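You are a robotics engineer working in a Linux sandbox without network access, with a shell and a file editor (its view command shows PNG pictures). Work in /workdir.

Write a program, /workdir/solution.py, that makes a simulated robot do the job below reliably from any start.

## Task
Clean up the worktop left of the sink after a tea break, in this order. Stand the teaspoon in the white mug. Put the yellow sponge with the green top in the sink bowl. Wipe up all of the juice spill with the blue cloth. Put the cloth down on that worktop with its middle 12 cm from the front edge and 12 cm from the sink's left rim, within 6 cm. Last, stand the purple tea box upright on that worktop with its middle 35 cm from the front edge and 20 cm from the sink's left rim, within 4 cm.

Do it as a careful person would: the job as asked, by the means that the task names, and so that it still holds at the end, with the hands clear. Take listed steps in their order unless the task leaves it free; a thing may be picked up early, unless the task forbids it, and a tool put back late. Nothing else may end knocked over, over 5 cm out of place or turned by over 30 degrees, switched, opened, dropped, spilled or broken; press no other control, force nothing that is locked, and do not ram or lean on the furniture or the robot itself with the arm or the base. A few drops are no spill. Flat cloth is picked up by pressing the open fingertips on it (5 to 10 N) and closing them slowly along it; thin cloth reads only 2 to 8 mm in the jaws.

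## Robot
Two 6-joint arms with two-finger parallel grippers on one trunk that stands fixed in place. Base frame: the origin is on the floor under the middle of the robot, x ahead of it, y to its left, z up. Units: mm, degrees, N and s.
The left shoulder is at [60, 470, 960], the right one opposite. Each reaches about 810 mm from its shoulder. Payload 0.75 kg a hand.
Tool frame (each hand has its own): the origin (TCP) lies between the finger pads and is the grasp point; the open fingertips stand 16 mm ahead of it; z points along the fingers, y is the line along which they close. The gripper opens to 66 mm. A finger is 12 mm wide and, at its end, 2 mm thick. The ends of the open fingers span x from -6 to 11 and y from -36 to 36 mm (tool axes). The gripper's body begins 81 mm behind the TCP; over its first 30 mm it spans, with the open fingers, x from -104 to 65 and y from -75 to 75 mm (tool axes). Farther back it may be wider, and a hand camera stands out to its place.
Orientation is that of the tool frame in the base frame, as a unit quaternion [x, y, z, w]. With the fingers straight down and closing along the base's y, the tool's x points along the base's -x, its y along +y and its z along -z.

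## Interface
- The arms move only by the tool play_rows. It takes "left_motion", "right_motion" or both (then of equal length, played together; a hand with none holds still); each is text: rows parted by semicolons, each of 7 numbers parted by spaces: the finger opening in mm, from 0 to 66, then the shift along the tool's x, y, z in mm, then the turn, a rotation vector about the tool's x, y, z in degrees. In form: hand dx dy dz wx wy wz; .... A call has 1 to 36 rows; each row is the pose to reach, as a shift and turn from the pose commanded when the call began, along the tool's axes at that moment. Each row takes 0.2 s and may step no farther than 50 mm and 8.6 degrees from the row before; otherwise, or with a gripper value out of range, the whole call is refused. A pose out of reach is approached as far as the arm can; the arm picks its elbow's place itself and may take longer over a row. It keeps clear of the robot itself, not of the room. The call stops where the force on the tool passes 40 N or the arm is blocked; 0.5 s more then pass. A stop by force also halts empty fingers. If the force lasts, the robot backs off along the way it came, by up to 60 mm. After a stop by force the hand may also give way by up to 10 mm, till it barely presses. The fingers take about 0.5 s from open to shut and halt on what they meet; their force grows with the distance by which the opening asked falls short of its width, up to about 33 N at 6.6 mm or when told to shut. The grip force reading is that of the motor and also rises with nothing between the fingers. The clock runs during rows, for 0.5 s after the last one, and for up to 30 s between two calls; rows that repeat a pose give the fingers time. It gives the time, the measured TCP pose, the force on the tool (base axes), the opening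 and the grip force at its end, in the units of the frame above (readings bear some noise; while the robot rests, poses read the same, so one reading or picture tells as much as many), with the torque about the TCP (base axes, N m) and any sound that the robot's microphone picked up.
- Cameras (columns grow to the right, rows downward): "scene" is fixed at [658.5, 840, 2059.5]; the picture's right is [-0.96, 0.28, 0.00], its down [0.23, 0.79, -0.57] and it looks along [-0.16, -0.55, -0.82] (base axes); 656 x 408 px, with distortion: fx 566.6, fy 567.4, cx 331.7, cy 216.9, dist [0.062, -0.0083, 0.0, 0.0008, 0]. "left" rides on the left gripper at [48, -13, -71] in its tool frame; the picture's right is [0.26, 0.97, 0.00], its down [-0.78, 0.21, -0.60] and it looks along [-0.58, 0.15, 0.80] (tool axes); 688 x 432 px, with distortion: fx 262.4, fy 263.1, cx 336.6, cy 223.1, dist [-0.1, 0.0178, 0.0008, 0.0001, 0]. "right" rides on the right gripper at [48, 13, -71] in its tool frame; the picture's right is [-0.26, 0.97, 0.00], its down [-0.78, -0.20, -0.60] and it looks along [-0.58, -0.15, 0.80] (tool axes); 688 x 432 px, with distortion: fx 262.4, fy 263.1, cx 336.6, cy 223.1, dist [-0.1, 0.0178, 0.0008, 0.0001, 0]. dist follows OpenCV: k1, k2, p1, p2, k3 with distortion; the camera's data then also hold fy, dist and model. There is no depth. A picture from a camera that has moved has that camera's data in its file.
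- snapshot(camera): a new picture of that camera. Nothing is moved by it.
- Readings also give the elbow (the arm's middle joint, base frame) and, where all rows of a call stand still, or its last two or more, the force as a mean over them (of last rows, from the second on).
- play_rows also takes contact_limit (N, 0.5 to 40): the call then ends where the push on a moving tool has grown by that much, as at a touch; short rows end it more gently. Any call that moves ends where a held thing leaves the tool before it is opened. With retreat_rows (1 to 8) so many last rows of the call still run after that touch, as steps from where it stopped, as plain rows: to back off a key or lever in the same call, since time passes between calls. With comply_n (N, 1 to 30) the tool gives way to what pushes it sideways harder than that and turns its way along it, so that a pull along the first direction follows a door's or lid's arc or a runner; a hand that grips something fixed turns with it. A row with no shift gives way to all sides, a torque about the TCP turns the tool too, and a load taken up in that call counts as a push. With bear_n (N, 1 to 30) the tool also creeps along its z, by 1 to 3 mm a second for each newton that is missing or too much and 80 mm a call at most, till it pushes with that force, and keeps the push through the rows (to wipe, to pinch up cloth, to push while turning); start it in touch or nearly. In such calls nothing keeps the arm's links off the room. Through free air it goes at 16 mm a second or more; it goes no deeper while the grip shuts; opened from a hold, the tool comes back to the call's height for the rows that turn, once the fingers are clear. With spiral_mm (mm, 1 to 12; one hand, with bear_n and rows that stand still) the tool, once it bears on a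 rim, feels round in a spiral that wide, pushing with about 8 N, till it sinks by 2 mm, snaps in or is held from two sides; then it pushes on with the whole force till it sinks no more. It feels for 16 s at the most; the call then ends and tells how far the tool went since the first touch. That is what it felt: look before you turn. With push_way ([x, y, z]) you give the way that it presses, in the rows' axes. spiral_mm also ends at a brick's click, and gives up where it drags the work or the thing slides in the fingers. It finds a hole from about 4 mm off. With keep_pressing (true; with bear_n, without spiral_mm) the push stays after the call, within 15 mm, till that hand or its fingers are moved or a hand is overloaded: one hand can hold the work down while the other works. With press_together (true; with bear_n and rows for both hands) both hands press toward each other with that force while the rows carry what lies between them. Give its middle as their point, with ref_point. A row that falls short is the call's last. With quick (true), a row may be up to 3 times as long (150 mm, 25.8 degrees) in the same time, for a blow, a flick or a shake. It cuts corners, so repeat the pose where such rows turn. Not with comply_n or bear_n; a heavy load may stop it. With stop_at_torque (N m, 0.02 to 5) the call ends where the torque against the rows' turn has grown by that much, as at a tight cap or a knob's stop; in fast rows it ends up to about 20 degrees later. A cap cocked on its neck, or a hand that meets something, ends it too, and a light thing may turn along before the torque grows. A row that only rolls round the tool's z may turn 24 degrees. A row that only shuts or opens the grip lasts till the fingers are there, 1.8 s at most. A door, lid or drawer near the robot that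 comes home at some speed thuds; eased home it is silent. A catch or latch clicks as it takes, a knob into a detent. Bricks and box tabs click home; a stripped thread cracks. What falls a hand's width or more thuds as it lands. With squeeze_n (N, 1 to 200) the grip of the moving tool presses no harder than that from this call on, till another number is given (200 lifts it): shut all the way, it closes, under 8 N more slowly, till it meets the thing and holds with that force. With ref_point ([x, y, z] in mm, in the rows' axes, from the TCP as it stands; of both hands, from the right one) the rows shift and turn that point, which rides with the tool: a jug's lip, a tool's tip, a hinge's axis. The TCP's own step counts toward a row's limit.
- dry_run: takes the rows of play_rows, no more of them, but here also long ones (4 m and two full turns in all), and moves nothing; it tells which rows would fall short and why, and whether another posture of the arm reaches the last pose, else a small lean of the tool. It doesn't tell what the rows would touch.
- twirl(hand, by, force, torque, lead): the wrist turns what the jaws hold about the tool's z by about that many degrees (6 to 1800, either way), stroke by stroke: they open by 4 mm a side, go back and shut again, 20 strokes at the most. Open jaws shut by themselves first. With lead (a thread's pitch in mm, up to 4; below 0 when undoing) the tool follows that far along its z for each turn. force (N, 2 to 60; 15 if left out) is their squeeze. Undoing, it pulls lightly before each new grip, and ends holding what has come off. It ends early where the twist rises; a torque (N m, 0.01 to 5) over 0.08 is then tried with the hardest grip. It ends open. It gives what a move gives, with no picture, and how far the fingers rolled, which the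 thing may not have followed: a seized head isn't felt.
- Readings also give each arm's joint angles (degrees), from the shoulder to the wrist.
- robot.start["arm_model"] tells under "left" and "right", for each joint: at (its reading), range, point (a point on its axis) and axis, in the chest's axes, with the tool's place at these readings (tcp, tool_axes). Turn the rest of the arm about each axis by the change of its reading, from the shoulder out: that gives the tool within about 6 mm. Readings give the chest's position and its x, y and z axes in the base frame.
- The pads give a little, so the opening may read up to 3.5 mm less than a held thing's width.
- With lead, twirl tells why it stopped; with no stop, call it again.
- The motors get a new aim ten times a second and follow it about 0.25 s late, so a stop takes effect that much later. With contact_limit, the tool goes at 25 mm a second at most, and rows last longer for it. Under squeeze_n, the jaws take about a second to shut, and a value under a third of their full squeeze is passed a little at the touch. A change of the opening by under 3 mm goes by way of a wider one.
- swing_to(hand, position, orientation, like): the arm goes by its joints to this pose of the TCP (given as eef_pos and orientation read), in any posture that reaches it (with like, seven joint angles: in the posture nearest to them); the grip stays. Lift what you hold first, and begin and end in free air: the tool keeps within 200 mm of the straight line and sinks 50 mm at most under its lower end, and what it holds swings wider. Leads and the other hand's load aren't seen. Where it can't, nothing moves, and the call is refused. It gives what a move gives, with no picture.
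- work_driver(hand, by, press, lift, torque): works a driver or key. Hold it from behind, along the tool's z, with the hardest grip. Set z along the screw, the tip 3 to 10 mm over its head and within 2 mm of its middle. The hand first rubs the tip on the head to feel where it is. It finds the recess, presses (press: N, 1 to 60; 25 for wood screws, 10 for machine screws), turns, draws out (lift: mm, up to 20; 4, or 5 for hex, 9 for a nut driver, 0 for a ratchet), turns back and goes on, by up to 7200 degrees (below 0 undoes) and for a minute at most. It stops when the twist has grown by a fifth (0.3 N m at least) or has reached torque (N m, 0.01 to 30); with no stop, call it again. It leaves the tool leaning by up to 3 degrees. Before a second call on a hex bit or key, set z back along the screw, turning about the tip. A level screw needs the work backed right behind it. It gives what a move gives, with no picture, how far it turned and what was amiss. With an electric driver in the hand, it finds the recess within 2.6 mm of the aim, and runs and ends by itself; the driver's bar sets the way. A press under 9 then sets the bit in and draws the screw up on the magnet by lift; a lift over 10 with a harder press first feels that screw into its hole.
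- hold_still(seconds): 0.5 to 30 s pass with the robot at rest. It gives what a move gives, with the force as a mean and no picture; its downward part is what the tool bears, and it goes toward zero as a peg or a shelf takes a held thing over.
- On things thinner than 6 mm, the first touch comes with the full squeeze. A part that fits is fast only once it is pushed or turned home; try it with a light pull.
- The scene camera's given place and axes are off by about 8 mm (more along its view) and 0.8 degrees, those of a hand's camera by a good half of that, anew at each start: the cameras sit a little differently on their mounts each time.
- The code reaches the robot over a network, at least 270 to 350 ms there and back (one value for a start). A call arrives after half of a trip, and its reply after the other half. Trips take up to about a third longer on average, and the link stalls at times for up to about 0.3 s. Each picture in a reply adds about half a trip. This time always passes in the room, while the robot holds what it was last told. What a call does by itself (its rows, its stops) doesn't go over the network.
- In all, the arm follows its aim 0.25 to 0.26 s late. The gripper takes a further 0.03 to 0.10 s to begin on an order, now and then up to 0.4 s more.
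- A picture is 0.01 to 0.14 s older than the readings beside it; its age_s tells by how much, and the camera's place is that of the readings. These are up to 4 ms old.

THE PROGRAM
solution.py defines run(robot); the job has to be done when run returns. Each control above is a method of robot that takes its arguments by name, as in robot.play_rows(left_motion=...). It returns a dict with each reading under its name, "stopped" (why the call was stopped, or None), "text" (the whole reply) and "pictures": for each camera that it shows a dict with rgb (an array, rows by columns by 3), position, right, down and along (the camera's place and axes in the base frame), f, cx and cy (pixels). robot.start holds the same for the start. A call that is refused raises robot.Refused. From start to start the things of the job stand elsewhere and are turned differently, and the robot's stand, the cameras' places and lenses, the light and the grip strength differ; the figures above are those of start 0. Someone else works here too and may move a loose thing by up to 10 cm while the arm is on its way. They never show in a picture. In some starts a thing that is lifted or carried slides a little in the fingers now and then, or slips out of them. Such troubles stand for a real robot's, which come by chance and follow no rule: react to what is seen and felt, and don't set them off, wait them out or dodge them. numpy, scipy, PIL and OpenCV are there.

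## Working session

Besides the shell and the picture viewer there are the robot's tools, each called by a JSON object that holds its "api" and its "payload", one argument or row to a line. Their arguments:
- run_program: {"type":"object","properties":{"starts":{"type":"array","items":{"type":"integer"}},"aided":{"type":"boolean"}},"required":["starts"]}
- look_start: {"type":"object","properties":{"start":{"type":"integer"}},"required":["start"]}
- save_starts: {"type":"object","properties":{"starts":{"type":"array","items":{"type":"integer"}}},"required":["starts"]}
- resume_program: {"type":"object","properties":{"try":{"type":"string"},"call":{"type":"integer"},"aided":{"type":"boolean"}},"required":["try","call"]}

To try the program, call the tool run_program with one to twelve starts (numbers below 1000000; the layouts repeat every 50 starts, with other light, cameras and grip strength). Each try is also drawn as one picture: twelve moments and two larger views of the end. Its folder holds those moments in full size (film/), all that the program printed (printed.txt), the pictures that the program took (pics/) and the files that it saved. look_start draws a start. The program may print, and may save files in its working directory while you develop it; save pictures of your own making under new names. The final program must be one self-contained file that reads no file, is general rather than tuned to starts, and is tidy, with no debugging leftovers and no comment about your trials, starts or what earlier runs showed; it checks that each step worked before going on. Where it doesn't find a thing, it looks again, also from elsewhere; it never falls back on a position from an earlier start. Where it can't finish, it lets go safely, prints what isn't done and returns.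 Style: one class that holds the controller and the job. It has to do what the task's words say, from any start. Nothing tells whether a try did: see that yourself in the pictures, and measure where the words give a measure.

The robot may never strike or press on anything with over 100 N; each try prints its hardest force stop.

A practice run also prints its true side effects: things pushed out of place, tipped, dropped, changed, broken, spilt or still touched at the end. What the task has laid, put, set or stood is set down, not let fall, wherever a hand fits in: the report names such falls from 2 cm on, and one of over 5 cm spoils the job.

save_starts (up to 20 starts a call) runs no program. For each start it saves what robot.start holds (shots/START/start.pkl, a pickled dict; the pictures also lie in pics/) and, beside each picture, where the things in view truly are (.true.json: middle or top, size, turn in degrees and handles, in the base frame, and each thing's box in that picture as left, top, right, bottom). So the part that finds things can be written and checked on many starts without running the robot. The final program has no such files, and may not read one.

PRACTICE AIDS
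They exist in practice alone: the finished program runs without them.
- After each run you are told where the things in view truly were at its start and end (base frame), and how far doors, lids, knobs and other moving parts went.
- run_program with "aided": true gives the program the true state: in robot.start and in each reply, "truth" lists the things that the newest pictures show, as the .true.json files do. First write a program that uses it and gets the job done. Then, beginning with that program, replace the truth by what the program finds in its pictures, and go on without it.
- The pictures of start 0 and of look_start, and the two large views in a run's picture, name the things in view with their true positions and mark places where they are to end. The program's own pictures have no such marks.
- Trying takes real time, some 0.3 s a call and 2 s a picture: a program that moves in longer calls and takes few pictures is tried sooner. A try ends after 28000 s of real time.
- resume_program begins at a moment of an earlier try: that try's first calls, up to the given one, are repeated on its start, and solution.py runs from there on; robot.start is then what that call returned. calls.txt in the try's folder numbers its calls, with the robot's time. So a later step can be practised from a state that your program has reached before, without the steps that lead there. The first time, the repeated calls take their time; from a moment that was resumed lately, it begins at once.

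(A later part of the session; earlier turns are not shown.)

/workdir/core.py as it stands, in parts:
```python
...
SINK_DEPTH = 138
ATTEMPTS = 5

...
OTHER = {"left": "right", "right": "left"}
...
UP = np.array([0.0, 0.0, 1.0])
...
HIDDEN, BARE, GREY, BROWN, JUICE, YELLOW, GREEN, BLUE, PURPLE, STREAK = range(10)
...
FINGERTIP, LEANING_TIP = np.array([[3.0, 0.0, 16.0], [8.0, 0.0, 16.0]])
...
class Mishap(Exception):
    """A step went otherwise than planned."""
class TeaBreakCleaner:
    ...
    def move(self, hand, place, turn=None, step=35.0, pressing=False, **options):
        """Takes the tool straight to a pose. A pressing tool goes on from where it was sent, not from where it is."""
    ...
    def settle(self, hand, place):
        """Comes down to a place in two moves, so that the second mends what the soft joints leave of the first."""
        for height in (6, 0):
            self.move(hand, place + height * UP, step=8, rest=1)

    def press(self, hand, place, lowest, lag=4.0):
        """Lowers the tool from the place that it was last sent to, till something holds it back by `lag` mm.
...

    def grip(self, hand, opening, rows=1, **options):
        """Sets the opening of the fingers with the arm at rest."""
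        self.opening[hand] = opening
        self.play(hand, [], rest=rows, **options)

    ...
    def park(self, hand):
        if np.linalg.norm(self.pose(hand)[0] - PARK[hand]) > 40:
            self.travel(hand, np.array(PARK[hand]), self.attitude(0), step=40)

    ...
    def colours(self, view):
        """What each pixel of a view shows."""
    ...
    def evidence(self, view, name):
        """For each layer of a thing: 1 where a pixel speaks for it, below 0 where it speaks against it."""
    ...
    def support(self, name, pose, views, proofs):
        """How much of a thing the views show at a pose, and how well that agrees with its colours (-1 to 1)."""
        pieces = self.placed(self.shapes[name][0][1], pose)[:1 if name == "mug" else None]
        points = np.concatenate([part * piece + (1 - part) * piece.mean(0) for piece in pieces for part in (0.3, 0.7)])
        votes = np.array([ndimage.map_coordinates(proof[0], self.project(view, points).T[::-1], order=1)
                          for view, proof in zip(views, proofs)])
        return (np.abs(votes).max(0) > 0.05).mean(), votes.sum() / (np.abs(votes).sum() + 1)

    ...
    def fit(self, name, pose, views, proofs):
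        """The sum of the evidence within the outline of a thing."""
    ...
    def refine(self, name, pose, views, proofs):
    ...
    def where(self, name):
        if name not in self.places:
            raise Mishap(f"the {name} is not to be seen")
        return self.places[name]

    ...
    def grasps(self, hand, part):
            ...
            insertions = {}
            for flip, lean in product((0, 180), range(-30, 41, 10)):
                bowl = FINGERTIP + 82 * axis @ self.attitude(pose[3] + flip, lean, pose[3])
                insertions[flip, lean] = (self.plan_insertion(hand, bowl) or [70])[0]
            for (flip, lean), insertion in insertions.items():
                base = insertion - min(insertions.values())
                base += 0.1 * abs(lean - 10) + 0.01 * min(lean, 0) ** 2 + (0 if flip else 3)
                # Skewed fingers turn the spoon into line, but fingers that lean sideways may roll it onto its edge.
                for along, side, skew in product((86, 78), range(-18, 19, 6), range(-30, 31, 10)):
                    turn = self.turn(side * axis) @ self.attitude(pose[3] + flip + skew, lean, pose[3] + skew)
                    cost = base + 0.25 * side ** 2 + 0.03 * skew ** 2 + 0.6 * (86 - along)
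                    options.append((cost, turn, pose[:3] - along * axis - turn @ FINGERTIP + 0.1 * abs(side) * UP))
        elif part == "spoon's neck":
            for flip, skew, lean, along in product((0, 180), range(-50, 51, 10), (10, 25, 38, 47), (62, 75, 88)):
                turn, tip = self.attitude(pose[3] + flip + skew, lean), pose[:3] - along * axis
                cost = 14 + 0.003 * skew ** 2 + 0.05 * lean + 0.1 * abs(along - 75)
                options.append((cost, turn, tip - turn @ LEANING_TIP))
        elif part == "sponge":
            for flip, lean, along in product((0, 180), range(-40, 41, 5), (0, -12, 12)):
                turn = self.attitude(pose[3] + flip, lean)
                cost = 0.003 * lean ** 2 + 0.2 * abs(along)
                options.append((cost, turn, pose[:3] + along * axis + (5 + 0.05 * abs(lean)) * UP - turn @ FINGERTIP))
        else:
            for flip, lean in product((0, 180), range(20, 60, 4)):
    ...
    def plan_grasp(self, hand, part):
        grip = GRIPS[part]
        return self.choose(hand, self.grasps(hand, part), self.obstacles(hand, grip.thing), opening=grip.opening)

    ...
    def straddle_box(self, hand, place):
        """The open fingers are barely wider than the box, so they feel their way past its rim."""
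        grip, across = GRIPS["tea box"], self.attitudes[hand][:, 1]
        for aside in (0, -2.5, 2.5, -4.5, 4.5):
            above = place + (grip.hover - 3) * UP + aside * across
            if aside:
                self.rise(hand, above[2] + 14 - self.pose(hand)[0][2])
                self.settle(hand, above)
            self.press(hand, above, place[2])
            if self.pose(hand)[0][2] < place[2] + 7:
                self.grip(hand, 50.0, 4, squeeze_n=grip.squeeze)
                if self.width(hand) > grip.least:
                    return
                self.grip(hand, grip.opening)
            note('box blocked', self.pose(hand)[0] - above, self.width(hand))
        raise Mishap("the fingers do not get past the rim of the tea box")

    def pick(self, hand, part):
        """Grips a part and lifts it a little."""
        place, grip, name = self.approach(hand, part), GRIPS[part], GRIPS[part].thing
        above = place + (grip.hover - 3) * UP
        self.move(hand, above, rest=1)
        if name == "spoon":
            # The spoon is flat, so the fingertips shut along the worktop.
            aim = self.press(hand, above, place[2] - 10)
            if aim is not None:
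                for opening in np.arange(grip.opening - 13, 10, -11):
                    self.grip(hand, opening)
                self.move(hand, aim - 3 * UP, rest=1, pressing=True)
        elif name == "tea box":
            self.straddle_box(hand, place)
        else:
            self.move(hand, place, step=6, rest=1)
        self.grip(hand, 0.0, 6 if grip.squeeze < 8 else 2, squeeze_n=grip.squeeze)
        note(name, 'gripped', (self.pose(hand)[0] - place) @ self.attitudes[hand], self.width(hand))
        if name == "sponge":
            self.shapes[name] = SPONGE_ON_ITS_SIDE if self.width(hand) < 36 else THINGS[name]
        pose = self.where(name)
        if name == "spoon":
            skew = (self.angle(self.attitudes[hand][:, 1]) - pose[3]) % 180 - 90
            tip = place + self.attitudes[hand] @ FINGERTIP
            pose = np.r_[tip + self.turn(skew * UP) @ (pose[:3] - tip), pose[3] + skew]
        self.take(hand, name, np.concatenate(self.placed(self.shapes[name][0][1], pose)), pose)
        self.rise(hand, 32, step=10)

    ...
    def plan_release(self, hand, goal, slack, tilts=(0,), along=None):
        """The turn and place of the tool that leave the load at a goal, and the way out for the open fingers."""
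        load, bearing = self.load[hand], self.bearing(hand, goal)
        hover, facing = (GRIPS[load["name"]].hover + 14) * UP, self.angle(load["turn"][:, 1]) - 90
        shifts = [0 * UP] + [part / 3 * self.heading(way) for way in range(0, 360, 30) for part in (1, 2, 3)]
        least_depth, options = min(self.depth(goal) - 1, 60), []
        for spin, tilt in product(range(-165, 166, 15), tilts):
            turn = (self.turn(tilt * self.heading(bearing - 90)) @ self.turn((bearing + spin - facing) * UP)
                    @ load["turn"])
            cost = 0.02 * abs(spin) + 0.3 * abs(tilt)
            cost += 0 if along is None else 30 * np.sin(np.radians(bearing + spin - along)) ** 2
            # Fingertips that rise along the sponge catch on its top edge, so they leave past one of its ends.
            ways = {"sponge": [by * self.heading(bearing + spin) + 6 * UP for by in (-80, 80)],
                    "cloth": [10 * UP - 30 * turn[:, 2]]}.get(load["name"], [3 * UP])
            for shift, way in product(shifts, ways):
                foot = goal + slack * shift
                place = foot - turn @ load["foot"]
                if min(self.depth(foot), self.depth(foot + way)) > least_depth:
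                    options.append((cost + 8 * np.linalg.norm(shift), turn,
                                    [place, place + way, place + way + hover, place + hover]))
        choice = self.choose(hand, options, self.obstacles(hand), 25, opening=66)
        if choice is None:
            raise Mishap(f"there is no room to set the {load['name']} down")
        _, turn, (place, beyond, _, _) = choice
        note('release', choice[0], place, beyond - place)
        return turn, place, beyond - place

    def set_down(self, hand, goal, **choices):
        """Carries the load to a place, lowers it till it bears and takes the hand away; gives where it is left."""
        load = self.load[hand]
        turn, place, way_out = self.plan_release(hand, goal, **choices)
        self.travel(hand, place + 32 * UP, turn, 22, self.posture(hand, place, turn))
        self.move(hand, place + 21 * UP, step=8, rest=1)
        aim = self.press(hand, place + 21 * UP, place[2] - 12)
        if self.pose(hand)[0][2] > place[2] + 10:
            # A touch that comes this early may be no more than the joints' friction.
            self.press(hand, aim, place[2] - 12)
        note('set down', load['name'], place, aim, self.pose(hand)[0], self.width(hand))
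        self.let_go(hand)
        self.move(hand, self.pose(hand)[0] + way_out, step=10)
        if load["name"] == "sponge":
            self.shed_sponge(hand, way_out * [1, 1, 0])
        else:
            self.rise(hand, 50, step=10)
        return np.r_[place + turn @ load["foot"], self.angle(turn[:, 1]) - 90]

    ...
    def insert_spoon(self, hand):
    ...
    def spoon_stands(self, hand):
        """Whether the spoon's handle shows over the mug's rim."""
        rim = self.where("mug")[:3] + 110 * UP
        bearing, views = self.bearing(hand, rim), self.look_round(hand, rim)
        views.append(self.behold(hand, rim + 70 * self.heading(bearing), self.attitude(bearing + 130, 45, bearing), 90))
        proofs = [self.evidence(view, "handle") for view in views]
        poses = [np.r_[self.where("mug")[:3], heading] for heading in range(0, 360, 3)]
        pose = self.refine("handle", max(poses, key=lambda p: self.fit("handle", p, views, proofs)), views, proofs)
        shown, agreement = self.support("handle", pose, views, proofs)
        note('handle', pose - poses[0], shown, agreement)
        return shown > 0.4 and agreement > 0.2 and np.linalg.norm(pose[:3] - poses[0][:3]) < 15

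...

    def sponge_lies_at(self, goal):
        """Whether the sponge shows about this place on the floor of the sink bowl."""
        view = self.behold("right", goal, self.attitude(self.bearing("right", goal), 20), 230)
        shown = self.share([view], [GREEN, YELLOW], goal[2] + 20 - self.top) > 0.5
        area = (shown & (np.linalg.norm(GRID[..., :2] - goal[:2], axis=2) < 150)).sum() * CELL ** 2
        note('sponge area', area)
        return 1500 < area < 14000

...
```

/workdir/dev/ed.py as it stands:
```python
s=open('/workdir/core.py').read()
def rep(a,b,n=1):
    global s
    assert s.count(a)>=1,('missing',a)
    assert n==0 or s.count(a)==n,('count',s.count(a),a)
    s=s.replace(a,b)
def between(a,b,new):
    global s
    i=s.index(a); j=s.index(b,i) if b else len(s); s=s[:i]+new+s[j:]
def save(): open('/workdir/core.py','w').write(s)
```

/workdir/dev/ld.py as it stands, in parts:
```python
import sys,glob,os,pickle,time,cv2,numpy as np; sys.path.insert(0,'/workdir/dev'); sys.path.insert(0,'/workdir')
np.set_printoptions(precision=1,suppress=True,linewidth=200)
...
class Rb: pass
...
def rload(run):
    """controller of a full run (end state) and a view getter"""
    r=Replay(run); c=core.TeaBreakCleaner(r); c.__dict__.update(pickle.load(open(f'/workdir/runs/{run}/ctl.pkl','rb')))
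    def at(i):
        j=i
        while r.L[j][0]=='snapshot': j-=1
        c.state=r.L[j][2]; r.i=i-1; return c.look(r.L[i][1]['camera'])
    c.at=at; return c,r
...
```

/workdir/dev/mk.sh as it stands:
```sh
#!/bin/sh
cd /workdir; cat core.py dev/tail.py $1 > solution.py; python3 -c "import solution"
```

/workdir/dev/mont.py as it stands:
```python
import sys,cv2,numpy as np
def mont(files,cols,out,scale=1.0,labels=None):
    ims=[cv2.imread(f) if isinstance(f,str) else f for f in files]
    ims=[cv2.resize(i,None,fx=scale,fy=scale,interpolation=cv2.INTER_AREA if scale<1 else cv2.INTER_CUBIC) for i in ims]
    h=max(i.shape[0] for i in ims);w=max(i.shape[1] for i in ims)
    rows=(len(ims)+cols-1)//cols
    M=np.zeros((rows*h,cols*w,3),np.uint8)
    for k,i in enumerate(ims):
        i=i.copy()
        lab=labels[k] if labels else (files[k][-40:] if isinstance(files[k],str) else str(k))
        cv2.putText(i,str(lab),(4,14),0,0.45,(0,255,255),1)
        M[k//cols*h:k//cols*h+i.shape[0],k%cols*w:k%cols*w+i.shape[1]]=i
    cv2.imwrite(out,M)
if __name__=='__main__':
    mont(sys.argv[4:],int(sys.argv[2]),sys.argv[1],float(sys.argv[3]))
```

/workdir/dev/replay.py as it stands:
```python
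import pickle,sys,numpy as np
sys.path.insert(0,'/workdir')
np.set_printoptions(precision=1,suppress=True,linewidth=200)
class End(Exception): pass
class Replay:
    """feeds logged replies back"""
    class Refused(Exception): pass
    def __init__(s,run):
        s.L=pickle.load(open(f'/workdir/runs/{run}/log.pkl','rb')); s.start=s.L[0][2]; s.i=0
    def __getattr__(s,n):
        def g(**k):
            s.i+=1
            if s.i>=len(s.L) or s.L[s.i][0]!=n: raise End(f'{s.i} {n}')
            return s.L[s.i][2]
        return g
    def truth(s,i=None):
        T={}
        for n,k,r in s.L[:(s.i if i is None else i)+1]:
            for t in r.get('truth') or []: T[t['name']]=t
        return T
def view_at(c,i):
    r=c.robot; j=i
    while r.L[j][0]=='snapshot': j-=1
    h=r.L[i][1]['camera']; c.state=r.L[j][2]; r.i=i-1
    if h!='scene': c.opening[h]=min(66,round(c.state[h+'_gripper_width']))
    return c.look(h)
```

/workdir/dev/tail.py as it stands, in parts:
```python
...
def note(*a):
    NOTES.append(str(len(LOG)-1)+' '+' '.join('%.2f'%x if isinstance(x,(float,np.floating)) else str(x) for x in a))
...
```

View /workdir/v/a.jpg

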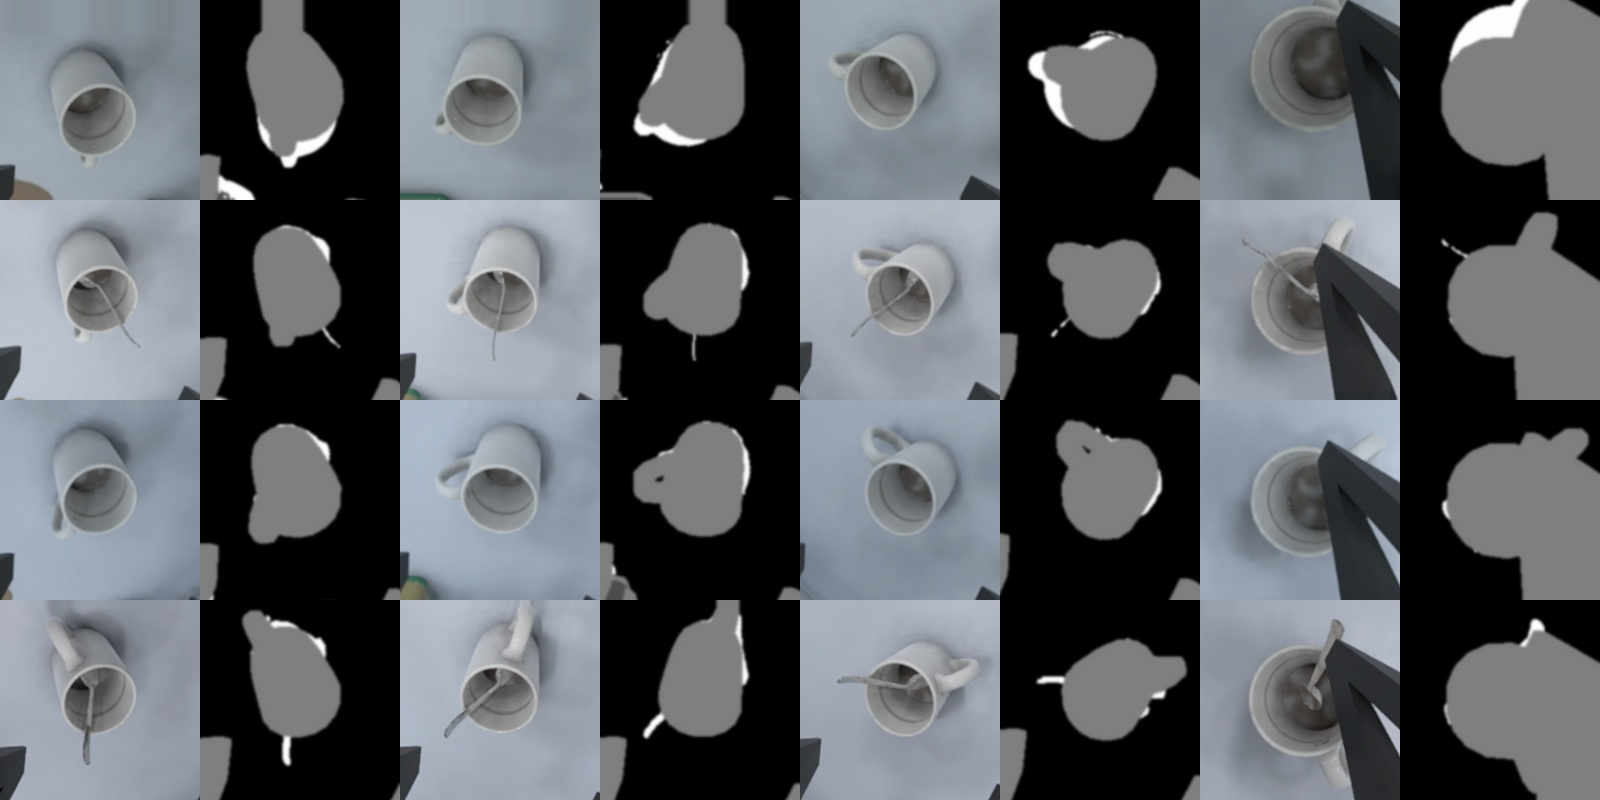

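```bash
cd /workdir && cat > /tmp/p.py <<'EOF'
import sys; sys.path.insert(0,'/workdir/dev')
from ed import *
rep('ATTEMPTS = 5','ATTEMPTS = 6')
rep('''    def grip(self, hand, opening''','''    def lower(self, hand, place, start, early):
        """Lowers the tool from a height over a place till it bears; gives the place that it is sent to then."""
        self.move(hand, place + start * UP, step=8, rest=1)
        aim = self.press(hand, place + start * UP, place[2] - 12)
        if self.pose(hand)[0][2] > place[2] + early:
            # A touch that comes this early may be no more than the joints' friction.
            aim = self.press(hand, aim, place[2] - 12)
        return aim

    def grip(self, hand, opening''')
between('''        self.move(hand, place + 21 * UP, step=8, rest=1)
        aim = self.press(hand, place + 21 * UP, place[2] - 12)''','''        note('set down',''','''        aim = self.lower(hand, place, 21, 10)
''')
rep('''        above = place + (grip.hover - 3) * UP
        self.move(hand, above, rest=1)
        if name == "spoon":
            # The spoon is flat, so the fingertips shut along the worktop.
            aim = self.press(hand, above, place[2] - 10)
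''','''        if name == "spoon":
            # The spoon is flat, so the fingertips shut along the worktop.
            aim = self.lower(hand, place, grip.hover - 3, 3)
''')
rep('''                self.settle(hand, above)
            self.press(hand, above, place[2])''','''                self.settle(hand, above)
            else:
                self.move(hand, above, rest=1)
            self.press(hand, above, place[2])''')
rep('''product((86, 78), range(-18, 19, 6), range(-30, 31, 10))''','''product((86, 78), (-6, 0, 6), (-10, 0, 10))''')
rep('''cost = base + 0.25 * side ** 2 + 0.03 * skew ** 2 + 0.6 * (86 - along)''','''cost = base + 0.25 * side ** 2 + 0.03 * skew ** 2 + 0.3 * (86 - along)''')
rep('''cost = 14 + 0.003 * skew ** 2''','''cost = 18 + 0.003 * skew ** 2''')
rep('''            if choice is None:
                raise Mishap("the spoon has to be gripped anew''','''            if choice is None or hand == "right":
                raise Mishap("the spoon has to be gripped anew''')
between('''        proofs = [self.evidence(view, "handle") for view in views]''','''    def sponge_lies_at''','''        return self.shows_handle(views)

    def shows_handle(self, views):
        mug, proofs = self.where("mug"), []
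        mug = self.places["mug"] = self.refine("mug", mug, views, [self.evidence(view, "mug") for view in views])
        for view in views:
            # From its edge the handle is a mere line, and nothing broad belongs to it.
            line = cv2.dilate(self.evidence(view, "handle")[0], np.ones((5, 5)))
            broad = ndimage.distance_transform_edt(np.isin(self.colours(view), [GREY, BROWN, STREAK])) > 9
            proofs.append([np.where(ndimage.distance_transform_edt(~broad) > 15, line, 0)])
        poses = [np.r_[mug[:3], heading] for heading in range(0, 360, 2)]
        pose = self.refine("handle", max(poses, key=lambda p: self.fit("handle", p, views, proofs)), views, proofs)
        shown, agreement = self.support("handle", pose, views, proofs)
        note('handle', pose - poses[0], shown, agreement)
        return shown > 0.6 and agreement > 0.5 and np.linalg.norm(pose[:3] - mug[:3]) < 15

    def stand_spoon(self):
        self.park("right")
        if "spoon" in self.places or not self.spoon_stands("left"):
            ways = [("left", "spoon"), ("left", "spoon's neck"), ("right", "spoon's neck")]
            hand, part = min(ways, key=lambda way: (self.plan_grasp(*way) or [np.inf])[0] + 15 * ("right" in way))
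            self.park(OTHER[hand])
            self.pick(hand, part)
            self.insert_spoon(hand)
            self.park("right")
            if not self.spoon_stands("left"):
                raise Mishap("the spoon is not to be seen in the mug")
        self.places.pop("spoon", None)
        self.wanted.remove("spoon")

''')
save()
EOF
python3 /tmp/p.py; cd dev; cat > t28.py <<'EOF'
from ld import *
for d in sorted(sum([glob.glob('/workdir/runs/%s_*'%a) for a in sys.argv[1:]],[])):
    run=os.path.basename(d); I=[l for l in open(d+'/notes.txt') if ' handle ' in l]
    if not I: continue
    c,r=rload(run); c.shapes=dict(core.THINGS,handle=core.SPOON_HANDLE); c.cloth=None; mug=c.places['mug']; T={}
    for l in I[:2]:
        i=int(l.split()[0])
        for n,k,x in r.L[:i]: T.update({t['name']:t for t in x.get('truth') or []})
        c.places={'mug':mug,'tea box':np.r_[T['tea box']['centre'][:2],850,T['tea box']['yaw']]}
        V=[c.at(j) for j in [j for j in range(i+1) if r.L[j][0]=='snapshot'][-4:]]
        core.note=lambda n,p,a,b:print(run,i,'IN ' if T['teaspoon']['centre'][2]>900 else 'out',p,'%.2f %.2f'%(a,b),c.places['mug']-mug); c.shows_handle(V)
EOF
python3 t28.py 023 026
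```

```text
023_start151 81 IN  [  2.5  -3.4   0.  324. ] 1.00 1.00 [ 1.  -0.3  0.   0.5]
023_start157 84 IN  [  0.9  -2.9   0.  336. ] 0.94 1.00 [ 0.8 -0.7  0.   2.5]
023_start158 100 out [  0.   0.   0. 182.] 0.00 0.00 [ 0.6 -0.3  0.   0.5]
023_start158 149 out [  0.   0.   0. 184.] 0.00 0.00 [ 0.6 -0.3  0.   0.5]
023_start162 97 out [  0.   0.   0. 178.] 0.00 0.00 [ 12.1 -18.2   0.    6. ]
023_start162 146 out [  0.   0.   0. 178.] 0.00 0.00 [ 12.1 -18.2   0.    6. ]
023_start165 117 out [  0.   0.   0. 188.] 0.00 0.00 [ 0.3 -0.9  0.   1.5]
023_start165 164 IN  [  3.9  -1.    0.  346. ] 1.00 1.00 [ 0.3 -0.9  0.   1.5]
023_start167 81 IN  [ -0.3  -4.6   0.  297.5] 1.00 1.00 [ 0.8 -1.2  0.   0. ]
023_start168 115 out [  0.   0.   0. 172.] 0.00 0.00 [-0.  -0.5  0.  -1. ]
023_start168 164 out [  0.   0.   0. 172.] 0.00 0.00 [ 0.  0.  0. -1.]
023_start169 78 IN  [  2.9  -3.    0.  330. ] 0.95 1.00 [ 2.   0.2  0.  -1.5]
026_start200 78 IN  [  1.1  -1.    0.  316. ] 0.89 0.99 [ 1.  -0.6  0.  -1. ]
026_start213 78 IN  [ -3.    0.3   0.  354. ] 0.75 0.81 [0. 0. 0. 0.]
```

```bash
cd /workdir && sed -i 's/return shown > 0.6 and agreement > 0.5 and np.linalg.norm(pose/return shown > 0.4 and agreement > 0.5 and np.linalg.norm(pose/' core.py; cd dev; (python3 mock.py 0 19 > /tmp/m0.txt 2>&1 & python3 mock.py 0 19 5,8 > /tmp/m1.txt 2>&1; wait); cut -c1-250 /tmp/m0.txt /tmp/m1.txt
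```

```text
0  sk0,sd0,spol:ln10,e82 spor:ln10,e55 clol:ln45,e54 d0 teal:ln48,e72 d0 {'hit mug@insert_sp<stand_spo': 0, 'hit mug@press<insert_sp<stand_spo': 0} ['fetch l ln10,e82'] 6s
1  sk-0,sd0,spol:ln0,e83 spol:ln0,e58 spor:ln15,e62 clol:ln45,e64 d0 teal:ln48,e132 d0   7s
2  sk-0,sd0,spol:ln0,e60 spor:ln25,e55 clol:ln45,e54 d0 teal:ln48,e61 d0   6s
3  sk0,sd0,spol:ln0,e62 spor:ln30,e60 clol:ln45,e54 d0 teal:ln48,e79 d16   7s
4  sk0,sd0,spol:ln0,e83 spor:ln10,e62 clol:ln45,e53 d0 teal:ln44,e134 d0   7s
5  sk-0,sd0,spol:ln0,e58 spor:ln0,e65 clol:ln45,e48 d10 teal:ln44,e130 d0 {'folded@insert_sp<stand_spo': -153, 'folded@rise<insert_sp<stand_spo': -153}  8s
6  sk0,sd-0,spol:ln10,e72 spor:ln40,e52 clol:ln45,e64 d0 teal:ln48,e139 d0   9s
7  sk0,sd0,spol:ln0,e53 spor:ln40,e50 clol:ln45,e54 d0 teal:ln48,e116 d0 {'hit tea box@wipe_spil': -5}  6s
8  sk0,sd0,spol:ln0,e47 spol:ln0,e73 spor:ln20,e58 clol:ln45,e54 d0 teal:ln48,e130 d5   8s
9  sk0,sd-0,spol:ln10,e49 spor:ln15,e56 clol:ln45,e53 d0 teal:ln48,e125 d0   7s
10  sk0,sd0,spol:ln10,e92 spor:ln10,e57 clol:ln45,e65 d0 teal:ln48,e130 d0   9s
11  sk0,sd0,spol:ln0,e68 spor:ln5,e55 clol:ln45,e48 d0 teal:ln48,e128 d0   7s
12  sk0,sd-0,spol:ln30,e58 spol:ln0,e67 spor:ln20,e57 clol:ln45,e48 d0 teal:ln48,e123 d0 {'top@pick<pick<stand_spo': -7, 'top@rise<pick<pick<stand_spo': -7, 'elbow@clings<shed_spon<set_down<sink_spon': 33, 'elbow@travel<park<sink_spon': 33}  8s
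13  sk0,sd0,spol:ln0,e77 spor:ln10,e59 clol:ln45,e48 d0 teal:ln48,e80 d0   7s
14  sk0,sd0,spol:ln0,e81 spor:ln15,e55 clol:ln45,e64 d0 teal:ln48,e138 d0   7s
15  sk0,sd0,spol:ln10,e69 spor:ln10,e61 clol:ln45,e53 d0 teal:ln48,e127 d0   8s
16  sk0,sd0,spol:ln10,e74 spor:ln10,e56 clol:ln45,e53 d0 teal:ln48,e90 d0 {'hit mug@insert_sp<stand_spo': 0, 'hit mug@press<insert_sp<stand_spo': 1, 'folded@insert_sp<stand_spo': -154, 'folded@rise<insert_sp<stand_spo': -154, 'folded@travel<park<sink
17  sk0,sd-6,spol:ln6,e50 spor:ln10,e48 clol:ln45,e53 d0 teal:ln48,e73 d0   8s
18  sk-20,sd0,spol:ln25,e52 sk0,sd0,spol:ln0,e50 spor:ln10,e55 clol:ln45,e48 d0 teal:ln48,e132 d0 {'folded@insert_sp<stand_spo': -151, 'folded@rise<insert_sp<stand_spo': -151} ['fetch l ln25,e52', 'the spoon has to be gripped anew to go into t'] 11s
19  sk0,sd-0,spol:ln40,e77 spor:ln20,e54 clol:ln45,e48 d30 teal:ln48,e92 d0 {'top@pick<pick<stand_spo': -8, 'top@rise<pick<pick<stand_spo': -8}  10s
0 5 r580 {'folded@insert_sp<stand_spo': -150, 'folded@rise<insert_sp<stand_spo': -150}  6s
1 5 r628 {'hit spoon@press<lower<pick<pick': 0, 'hit spoon@pick<pick<stand_spo': 0, 'hit spoon@set_down<put_back<recover': 1, 'hit spoon@rise<set_down<put_back': 1} ['fetch l ln47,e61', 'the spoon has to be gripped anew to go into t'] 9s
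2 5 r631 {'hit spoon@press<lower<pick<pick': 1, 'hit spoon@pick<pick<stand_spo': 1, 'hit spoon@set_down<put_back<recover': 1, 'hit spoon@rise<set_down<put_back': 1} ['fetch l ln47,e58', 'the spoon has to be gripped anew to go into t'] 7s
3 5 r611  ['fetch l ln38,e56', 'the spoon has to be gripped anew to go into t'] 9s
5 5 r565 {'top@pick<pick<stand_spo': -8, 'top@rise<pick<pick<stand_spo': -8}  5s
6 5 r600 {'top@pick<pick<stand_spo': -8, 'top@rise<pick<pick<stand_spo': -8}  5s
7 5 r670  ['the left hand cannot get at the spoon', 'stand the teaspoon in the mug'] 19s
9 5 r616  ['fetch l ln38,e55', 'the spoon has to be gripped anew to go into t', 'fetch l ln10,e61'] 16s
11 5 r593  ['fetch l ln38,e64', 'the spoon has to be gripped anew to go into t'] 10s
15 5 r487  ['fetch l ln25,e95', 'the spoon has to be gripped anew to go into t'] 10s
17 5 r588 {'folded@insert_sp<stand_spo': -150, 'folded@rise<insert_sp<stand_spo': -150} ['fetch l ln38,e57', 'the spoon has to be gripped anew to go into t'] 8s
18 5 r674 {'hit spoon@set_down<put_back<recover': 2, 'hit spoon@rise<set_down<put_back': 4} ['fetch l ln47,e49', 'the spoon has to be gripped anew to go into t'] 10s
19 5 r636 {'top@pick<pick<stand_spo': -8, 'top@rise<pick<pick<stand_spo': -8}  6s
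1 8 r673  ['fetch l ln47,e55'] 2s
2 8 r606  ['fetch l ln10,e48'] 2s
5 8 r505  ['fetch l ln10,e100', 'the spoon has to be gripped anew to go into t'] 7s
7 8 r688 {'top@pick<pick<stand_spo': -8, 'top@rise<pick<pick<stand_spo': -8}  3s
9 8 r585 {'folded@insert_sp<stand_spo': -151, 'folded@rise<insert_sp<stand_spo': -151}  4s
10 8 r655 {'top@press<lower<pick<pick': -1, 'top@pick<pick<stand_spo': -9, 'top@rise<pick<pick<stand_spo': -8}  4s
11 8 r613  ['fetch l ln38,e48', 'the spoon has to be gripped anew to go into t'] 6s
12 8 r737 {'top@pick<pick<stand_spo': -8, 'top@rise<pick<pick<stand_spo': -8}  4s
13 8 r620  ['fetch l ln38,e55', 'the spoon has to be gripped anew to go into t'] 7s
16 8 r621  ['fetch l ln10,e70'] 2s
17 8 r547  ['fetch l ln25,e65', 'the spoon has to be gripped anew to go into t'] 8s
18 8 r705 {'top@pick<pick<stand_spo': -8, 'top@rise<pick<pick<stand_spo': -8}  4s
19 8 r624  ['fetch l ln38,e55'] 2s
```

```bash
cd /workdir && cat > /tmp/p.py <<'EOF'
import sys; sys.path.insert(0,'/workdir/dev')
from ed import *
rep('0.3 * (86 - along)','0.6 * (86 - along)')
rep('''                    options.append((cost, turn, pose[:3] - along * axis - turn @ FINGERTIP + 0.1 * abs(side) * UP))
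''','''                    tip = pose[:3] - along * axis + 0.1 * (abs(side) + abs(lean)) * UP
                    options.append((cost, turn, tip - turn @ FINGERTIP))
''')
rep('''            for flip, skew, lean, along in product((0, 180), range(-50, 51, 10), (10, 25, 38, 47), (62, 75, 88)):''','''            for flip, skew, lean, along in product((0, 180), range(-50, 51, 10), (10, 25, 38, 47), (40, 65, 80, 90)):''')
rep('0.1 * abs(along - 75)','0.3 * abs(along - 80)')
save()
EOF
python3 /tmp/p.py; sh dev/mk.sh; cp core.py dev/core_v7.py; cd dev; python3 mock.py 7 7 5; python3 mock.py 0 0
```

```text
7 5 r670  ['fetch r ln25,e95', 'the spoon has to be gripped anew to go into t'] 5s
0  sk0,sd0,spol:ln10,e82 spor:ln10,e55 clol:ln45,e54 d0 teal:ln48,e72 d0   6s
```

{"api": "run_program", "payload": {
  "starts": [162,168,158,209,200,216,219,204,207,217],
  "aided": true
}}

```text
start 162: the program ran to its end; ended at 447 s after 243 calls; force stops 0; side effects: none; picture: runs/027_start162/film.png
truly, at the start (base frame, mm): teaspoon middle [514.0, 14.0, 857.0], turned -90.0 degrees; mug white top [602.0, 270.0, 857.0], turned -61.0 degrees; sponge middle [388.0, 64.0, 866.0]; sink bowl top [625.0, -317.0, 712.0], turned -90.0 degrees; blue cloth middle [344.0, -203.0, 856.0], its own corners [[295.0, -90.0, 851.0], [297.0, -108.0, 860.0], [311.0, -93.0, 857.0], [309.0, -98.0, 855.0]], 27% lying open; left worktop top [638.0, 530.0, 850.0], turned -90.0 degrees; tea box middle [383.0, 176.0, 889.0], turned 174.0 degrees; mug middle [611.0, 254.0, 897.0], turned -61.0 degrees
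truly, at the end (base frame, mm): teaspoon middle [614.0, 252.0, 922.0], turned 100.0 degrees; mug white top [602.0, 270.0, 857.0], turned -61.0 degrees; sponge middle [558.0, -298.0, 724.0]; sink bowl top [625.0, -317.0, 712.0], turned -90.0 degrees; blue cloth middle [407.0, 12.0, 865.0], its own corners [[300.0, -6.0, 851.0], [312.0, -12.0, 885.0], [300.0, -7.0, 881.0], [308.0, -14.0, 878.0]], 21% lying open; left worktop top [638.0, 530.0, 850.0], turned -90.0 degrees; tea box middle [635.0, 98.0, 889.0], turned 177.0 degrees
truly, parts that move: tap lever turns from 0 (shut) to 24 (open) degrees: -0 at the start, -0 to -0 on the way, -0 at the end; tap spout turns from 0 (shut) to 100 (open) degrees: 0 at the start, 0 to 0 on the way, 0 at the end
The job is done.

start 168: the program ran to its end; ended at 538 s after 291 calls; force stops 0; side effects: none; picture: runs/027_start168/film.png
truly, at the start (base frame, mm): teaspoon middle [574.0, 157.0, 857.0], turned -139.0 degrees; mug white top [590.0, 337.0, 857.0], turned -90.0 degrees; sponge middle [351.0, 20.0, 866.0]; sink bowl top [625.0, -317.0, 712.0], turned -90.0 degrees; blue cloth middle [344.0, -203.0, 856.0], its own corners [[295.0, -90.0, 851.0], [297.0, -108.0, 860.0], [311.0, -93.0, 857.0], [309.0, -98.0, 855.0]], 27% lying open; left worktop top [638.0, 530.0, 850.0], turned -90.0 degrees; tea box middle [357.0, 180.0, 889.0], turned -67.0 degrees; mug middle [590.0, 319.0, 897.0], turned -90.0 degrees
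truly, at the end (base frame, mm): mug white top [590.0, 337.0, 857.0], turned -90.0 degrees; sponge middle [569.0, -264.0, 725.0]; sink bowl top [625.0, -317.0, 712.0], turned -90.0 degrees; blue cloth middle [410.0, 8.0, 865.0], its own corners [[310.0, -38.0, 851.0], [318.0, -33.0, 883.0], [306.0, -30.0, 879.0], [316.0, -37.0, 876.0]], 20% lying open; left worktop top [638.0, 530.0, 850.0], turned -90.0 degrees; tea box middle [635.0, 96.0, 889.0], turned -33.0 degrees; mug middle [590.0, 319.0, 897.0], turned -90.0 degrees
truly, parts that move: tap lever turns from 0 (shut) to 24 (open) degrees: -0 at the start, -0 to -0 on the way, -0 at the end; left sink cupboard door turns from 0 (shut) to 105 (open) degrees: 0 at the start, 0 to 0 on the way, 0 at the end; tap spout turns from 0 (shut) to 100 (open) degrees: 0 at the start, 0 to 0 on the way, 0 at the end
stand the teaspoon in the mug: the spoon has to be gripped anew to go into the mug
The job is done.

start 158: the program ran to its end; ended at 438 s after 240 calls; force stops 0; side effects: none; picture: runs/027_start158/film.png
truly, at the start (base frame, mm): teaspoon middle [524.0, 186.0, 857.0], turned 88.0 degrees; mug white top [621.0, 321.0, 857.0], turned 108.0 degrees; sponge middle [399.0, 96.0, 866.0]; sink bowl top [676.0, -267.0, 712.0], turned -90.0 degrees; blue cloth middle [394.0, -153.0, 856.0], its own corners [[345.0, -40.0, 851.0], [347.0, -58.0, 860.0], [361.0, -43.0, 857.0], [359.0, -48.0, 855.0]], 27% lying open; left worktop top [688.0, 580.0, 850.0], turned -90.0 degrees; tea box middle [413.0, 231.0, 889.0], turned 170.0 degrees; mug middle [615.0, 338.0, 897.0], turned 108.0 degrees
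truly, at the end (base frame, mm): teaspoon middle [640.0, 316.0, 920.0], turned 165.0 degrees; mug white top [621.0, 321.0, 857.0], turned 108.0 degrees; sponge middle [600.0, -228.0, 725.0]; sink bowl top [676.0, -267.0, 712.0], turned -90.0 degrees; blue cloth middle [458.0, 56.0, 862.0], its own corners [[342.0, 77.0, 851.0], [357.0, 81.0, 865.0], [357.0, 100.0, 854.0], [357.0, 90.0, 855.0]], 23% lying open; left worktop top [688.0, 580.0, 850.0], turned -90.0 degrees; tea box middle [683.0, 145.0, 889.0], turned 168.0 degrees; mug middle [615.0, 338.0, 897.0], turned 108.0 degrees
truly, parts that move: tap spout turns from 0 (shut) to 100 (open) degrees: 0 at the start, 0 to 0 on the way, 0 at the end; tap lever turns from 0 (shut) to 24 (open) degrees: -0 at the start, -0 to -0 on the way, -0 at the end
The job is done.

start 209: the program ran to its end; ended at 382 s after 213 calls; force stops 0; side effects: none; picture: runs/027_start209/film.png
truly, at the start (base frame, mm): teaspoon middle [484.0, 105.0, 857.0], turned -174.0 degrees; mug white top [501.0, 291.0, 857.0], turned -20.0 degrees; sponge middle [423.0, 5.0, 866.0]; sink bowl top [625.0, -317.0, 712.0], turned -90.0 degrees; blue cloth middle [344.0, -203.0, 856.0], its own corners [[295.0, -90.0, 851.0], [297.0, -108.0, 860.0], [311.0, -93.0, 857.0], [309.0, -98.0, 855.0]], 27% lying open; left worktop top [638.0, 530.0, 850.0], turned -90.0 degrees; tea box middle [340.0, 170.0, 889.0], turned -90.0 degrees; mug middle [518.0, 285.0, 897.0], turned -20.0 degrees
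truly, at the end (base frame, mm): teaspoon middle [519.0, 285.0, 919.0], turned 158.0 degrees; mug white top [501.0, 291.0, 857.0], turned -20.0 degrees; sponge middle [555.0, -262.0, 725.0]; sink bowl top [625.0, -317.0, 712.0], turned -90.0 degrees; blue cloth middle [408.0, 15.0, 866.0], its own corners [[321.0, -48.0, 859.0], [314.0, -19.0, 894.0], [302.0, -18.0, 891.0], [312.0, -23.0, 888.0]], 20% lying open; left worktop top [638.0, 530.0, 850.0], turned -90.0 degrees; tea box middle [636.0, 102.0, 889.0], turned -34.0 degrees; mug middle [518.0, 285.0, 897.0], turned -20.0 degrees
truly, parts that move: tap lever turns from 0 (shut) to 24 (open) degrees: -0 at the start, -0 to -0 on the way, -0 at the end; left sink cupboard door turns from 0 (shut) to 105 (open) degrees: 0 at the start, 0 to 0 on the way, 0 at the end; tap spout turns from 0 (shut) to 100 (open) degrees: 0 at the start, 0 to 0 on the way, 0 at the end
The job is done.

start 200: the program ran to its end; ended at 506 s after 278 calls; force stops 0; side effects: none; picture: runs/027_start200/film.png
truly, at the start (base frame, mm): teaspoon middle [510.0, 293.0, 857.0], turned -107.0 degrees; mug white top [532.0, 424.0, 857.0], turned 177.0 degrees; sponge middle [367.0, 27.0, 866.0]; sink bowl top [675.0, -267.0, 712.0], turned -90.0 degrees; blue cloth middle [394.0, -153.0, 856.0], its own corners [[345.0, -40.0, 851.0], [347.0, -58.0, 860.0], [361.0, -43.0, 857.0], [359.0, -48.0, 855.0]], 27% lying open; left worktop top [688.0, 580.0, 850.0], turned -90.0 degrees; tea box middle [386.0, 227.0, 889.0], turned 94.0 degrees; mug middle [514.0, 425.0, 897.0], turned 177.0 degrees
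truly, at the end (base frame, mm): mug white top [532.0, 423.0, 857.0], turned 177.0 degrees; sponge middle [616.0, -225.0, 741.0]; sink bowl top [675.0, -267.0, 712.0], turned -90.0 degrees; blue cloth middle [466.0, 61.0, 862.0], its own corners [[350.0, 16.0, 851.0], [368.0, 29.0, 866.0], [355.0, 44.0, 860.0], [360.0, 33.0, 858.0]], 23% lying open; left worktop top [688.0, 580.0, 850.0], turned -90.0 degrees; tea box middle [683.0, 149.0, 889.0], turned 152.0 degrees; mug middle [514.0, 424.0, 897.0], turned 177.0 degrees
truly, parts that move: tap lever turns from 0 (shut) to 24 (open) degrees: -0 at the start, -0 to -0 on the way, -0 at the end; tap spout turns from 0 (shut) to 100 (open) degrees: 0 at the start, 0 to 0 on the way, 0 at the end
stand the tea box at its place: the left arm was stopped: stopped in row 10 (left hand): the held thing left the tool; the commanded pose is now the measured one
The job is done.

start 216: the program ran to its end; ended at 398 s after 214 calls; force stops 1, the hardest at 40 N; side effects: none; picture: runs/027_start216/film.png
truly, at the start (base frame, mm): teaspoon middle [501.0, 220.0, 857.0], turned -73.0 degrees; sponge middle [390.0, 11.0, 866.0]; sink bowl top [625.0, -317.0, 712.0], turned -90.0 degrees; blue cloth middle [344.0, -203.0, 856.0], its own corners [[295.0, -90.0, 851.0], [297.0, -108.0, 860.0], [311.0, -93.0, 857.0], [309.0, -98.0, 855.0]], 27% lying open; left worktop top [638.0, 530.0, 850.0], turned -90.0 degrees; tea box middle [341.0, 173.0, 889.0], turned -147.0 degrees; sink plug middle [632.0, 830.0, 873.0], turned -90.0 degrees
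truly, at the end (base frame, mm): teaspoon middle [676.0, 250.0, 920.0], turned 162.0 degrees; mug white top [657.0, 258.0, 857.0], turned 157.0 degrees; sponge middle [556.0, -259.0, 725.0]; sink bowl top [625.0, -317.0, 712.0], turned -90.0 degrees; blue cloth middle [406.0, 15.0, 865.0], its own corners [[321.0, -49.0, 853.0], [314.0, -23.0, 886.0], [302.0, -18.0, 883.0], [310.0, -23.0, 880.0]], 21% lying open; left worktop top [638.0, 530.0, 850.0], turned -90.0 degrees; tea box middle [633.0, 102.0, 889.0], turned -18.0 degrees
truly, parts that move: tap lever turns from 0 (shut) to 24 (open) degrees: -0 at the start, -0 to -0 on the way, -0 at the end; left sink cupboard door turns from 0 (shut) to 105 (open) degrees: 0 at the start, 0 to 0 on the way, 0 at the end; tap spout turns from 0 (shut) to 100 (open) degrees: 0 at the start, 0 to 0 on the way, 0 at the end
The job is done.

start 219: the program ran to its end; ended at 707 s after 394 calls; force stops 0; side effects: none; picture: runs/027_start219/film.png
truly, at the start (base frame, mm): teaspoon middle [478.0, 105.0, 857.0], turned -106.0 degrees; sponge middle [447.0, -21.0, 866.0]; sink bowl top [626.0, -317.0, 712.0], turned -90.0 degrees; blue cloth middle [344.0, -203.0, 856.0], its own corners [[295.0, -90.0, 851.0], [297.0, -108.0, 860.0], [311.0, -93.0, 857.0], [309.0, -98.0, 855.0]], 27% lying open; left worktop top [638.0, 530.0, 850.0], turned -90.0 degrees; tea box middle [350.0, 107.0, 889.0], turned -126.0 degrees; mug middle [399.0, 310.0, 897.0], turned 21.0 degrees
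truly, at the end (base frame, mm): sponge middle [547.0, -339.0, 724.0]; sink bowl top [626.0, -317.0, 712.0], turned -90.0 degrees; blue cloth middle [414.0, -6.0, 865.0], its own corners [[437.0, 103.0, 852.0], [438.0, 90.0, 893.0], [452.0, 95.0, 887.0], [435.0, 94.0, 879.0]], 20% lying open; left worktop top [638.0, 530.0, 850.0], turned -90.0 degrees; tea box middle [631.0, 100.0, 889.0], turned 147.0 degrees; mug middle [399.0, 310.0, 897.0], turned 21.0 degrees
truly, parts that move: tap lever turns from 0 (shut) to 24 (open) degrees: -0 at the start, -0 to -0 on the way, -0 at the end; tap spout turns from 0 (shut) to 100 (open) degrees: 0 at the start, 0 to 0 on the way, 0 at the end
stand the tea box at its place: the tea box does not stay in its place
stand the tea box at its place: the tea box does not stay in its place
The job is done.

start 204: the program ran to its end; ended at 405 s after 212 calls; force stops 0; side effects: none; picture: runs/027_start204/film.png
truly, at the start (base frame, mm): teaspoon middle [490.0, 187.0, 857.0], turned 6.0 degrees; mug white top [534.0, 318.0, 857.0], turned -65.0 degrees; sponge middle [382.0, 2.0, 866.0]; sink bowl top [626.0, -317.0, 712.0], turned -90.0 degrees; blue cloth middle [344.0, -203.0, 856.0], its own corners [[295.0, -90.0, 851.0], [297.0, -108.0, 860.0], [311.0, -93.0, 857.0], [309.0, -98.0, 855.0]], 27% lying open; tea box middle [327.0, 175.0, 889.0], turned -68.0 degrees; mug middle [542.0, 302.0, 897.0], turned -65.0 degrees
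truly, at the end (base frame, mm): sponge middle [554.0, -266.0, 741.0]; sink bowl top [626.0, -317.0, 712.0], turned -90.0 degrees; blue cloth middle [412.0, 13.0, 865.0], its own corners [[320.0, -44.0, 851.0], [335.0, -49.0, 876.0], [323.0, -48.0, 869.0], [335.0, -53.0, 866.0]], 21% lying open; tea box middle [634.0, 102.0, 889.0], turned -34.0 degrees; mug middle [542.0, 302.0, 897.0], turned -65.0 degrees
truly, parts that move: tap lever turns from 0 (shut) to 24 (open) degrees: -0 at the start, -0 to -0 on the way, -0 at the end; left sink cupboard door turns from 0 (shut) to 105 (open) degrees: 0 at the start, 0 to 0 on the way, 0 at the end; tap spout turns from 0 (shut) to 100 (open) degrees: 0 at the start, 0 to 0 on the way, 0 at the end
The job is done.

start 207: the program ran to its end; ended at 386 s after 211 calls; force stops 0; side effects: none; picture: runs/027_start207/film.png
truly, at the start (base frame, mm): teaspoon middle [477.0, 83.0, 857.0], turned -113.0 degrees; mug white top [665.0, 377.0, 857.0], turned 76.0 degrees; sponge middle [379.0, 99.0, 866.0]; sink bowl top [676.0, -267.0, 712.0], turned -90.0 degrees; blue cloth middle [394.0, -153.0, 856.0], its own corners [[345.0, -40.0, 851.0], [347.0, -58.0, 860.0], [361.0, -43.0, 857.0], [359.0, -48.0, 855.0]], 27% lying open; tea box middle [446.0, 201.0, 889.0], turned 0.0 degrees
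truly, at the end (base frame, mm): teaspoon middle [682.0, 369.0, 920.0], turned 155.0 degrees; sponge middle [601.0, -251.0, 725.0]; sink bowl top [676.0, -267.0, 712.0], turned -90.0 degrees; blue cloth middle [476.0, 49.0, 859.0], its own corners [[381.0, -30.0, 851.0], [389.0, -9.0, 859.0], [375.0, -4.0, 855.0], [384.0, -10.0, 854.0]], 26% lying open; tea box middle [684.0, 148.0, 889.0], turned -27.0 degrees
truly, parts that move: tap lever turns from 0 (shut) to 24 (open) degrees: -0 at the start, -0 to -0 on the way, -0 at the end; tap spout turns from 0 (shut) to 100 (open) degrees: 0 at the start, 0 to 0 on the way, 0 at the end
The job is done.

start 217: the program ran to its end; ended at 406 s after 219 calls; force stops 0; side effects: none; picture: runs/027_start217/film.png
truly, at the start (base frame, mm): teaspoon middle [468.0, 104.0, 857.0], turned -173.0 degrees; sponge middle [389.0, -10.0, 866.0]; sink bowl top [625.0, -317.0, 712.0], turned -90.0 degrees; blue cloth middle [344.0, -203.0, 856.0], its own corners [[295.0, -90.0, 851.0], [297.0, -108.0, 860.0], [311.0, -93.0, 857.0], [309.0, -98.0, 855.0]], 27% lying open; left worktop top [638.0, 530.0, 850.0], turned -90.0 degrees; tea box middle [329.0, 147.0, 889.0], turned -109.0 degrees; mug middle [434.0, 412.0, 897.0], turned 168.0 degrees
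truly, at the end (base frame, mm): teaspoon middle [463.0, 393.0, 919.0], turned 122.0 degrees; sponge middle [563.0, -261.0, 725.0]; sink bowl top [625.0, -317.0, 712.0], turned -90.0 degrees; blue cloth middle [400.0, 25.0, 863.0], its own corners [[448.0, 132.0, 851.0], [450.0, 112.0, 868.0], [471.0, 110.0, 866.0], [463.0, 111.0, 864.0]], 23% lying open; left worktop top [638.0, 530.0, 850.0], turned -90.0 degrees; tea box middle [632.0, 100.0, 889.0], turned 147.0 degrees; mug middle [434.0, 412.0, 897.0], turned 168.0 degrees
truly, parts that move: tap lever turns from 0 (shut) to 24 (open) degrees: -0 at the start, -0 to -0 on the way, -0 at the end; left sink cupboard door turns from 0 (shut) to 105 (open) degrees: 0 at the start, 0 to 0 on the way, 0 at the end; tap spout turns from 0 (shut) to 100 (open) degrees: 0 at the start, 0 to 0 on the way, 0 at the end
The job is done.
```

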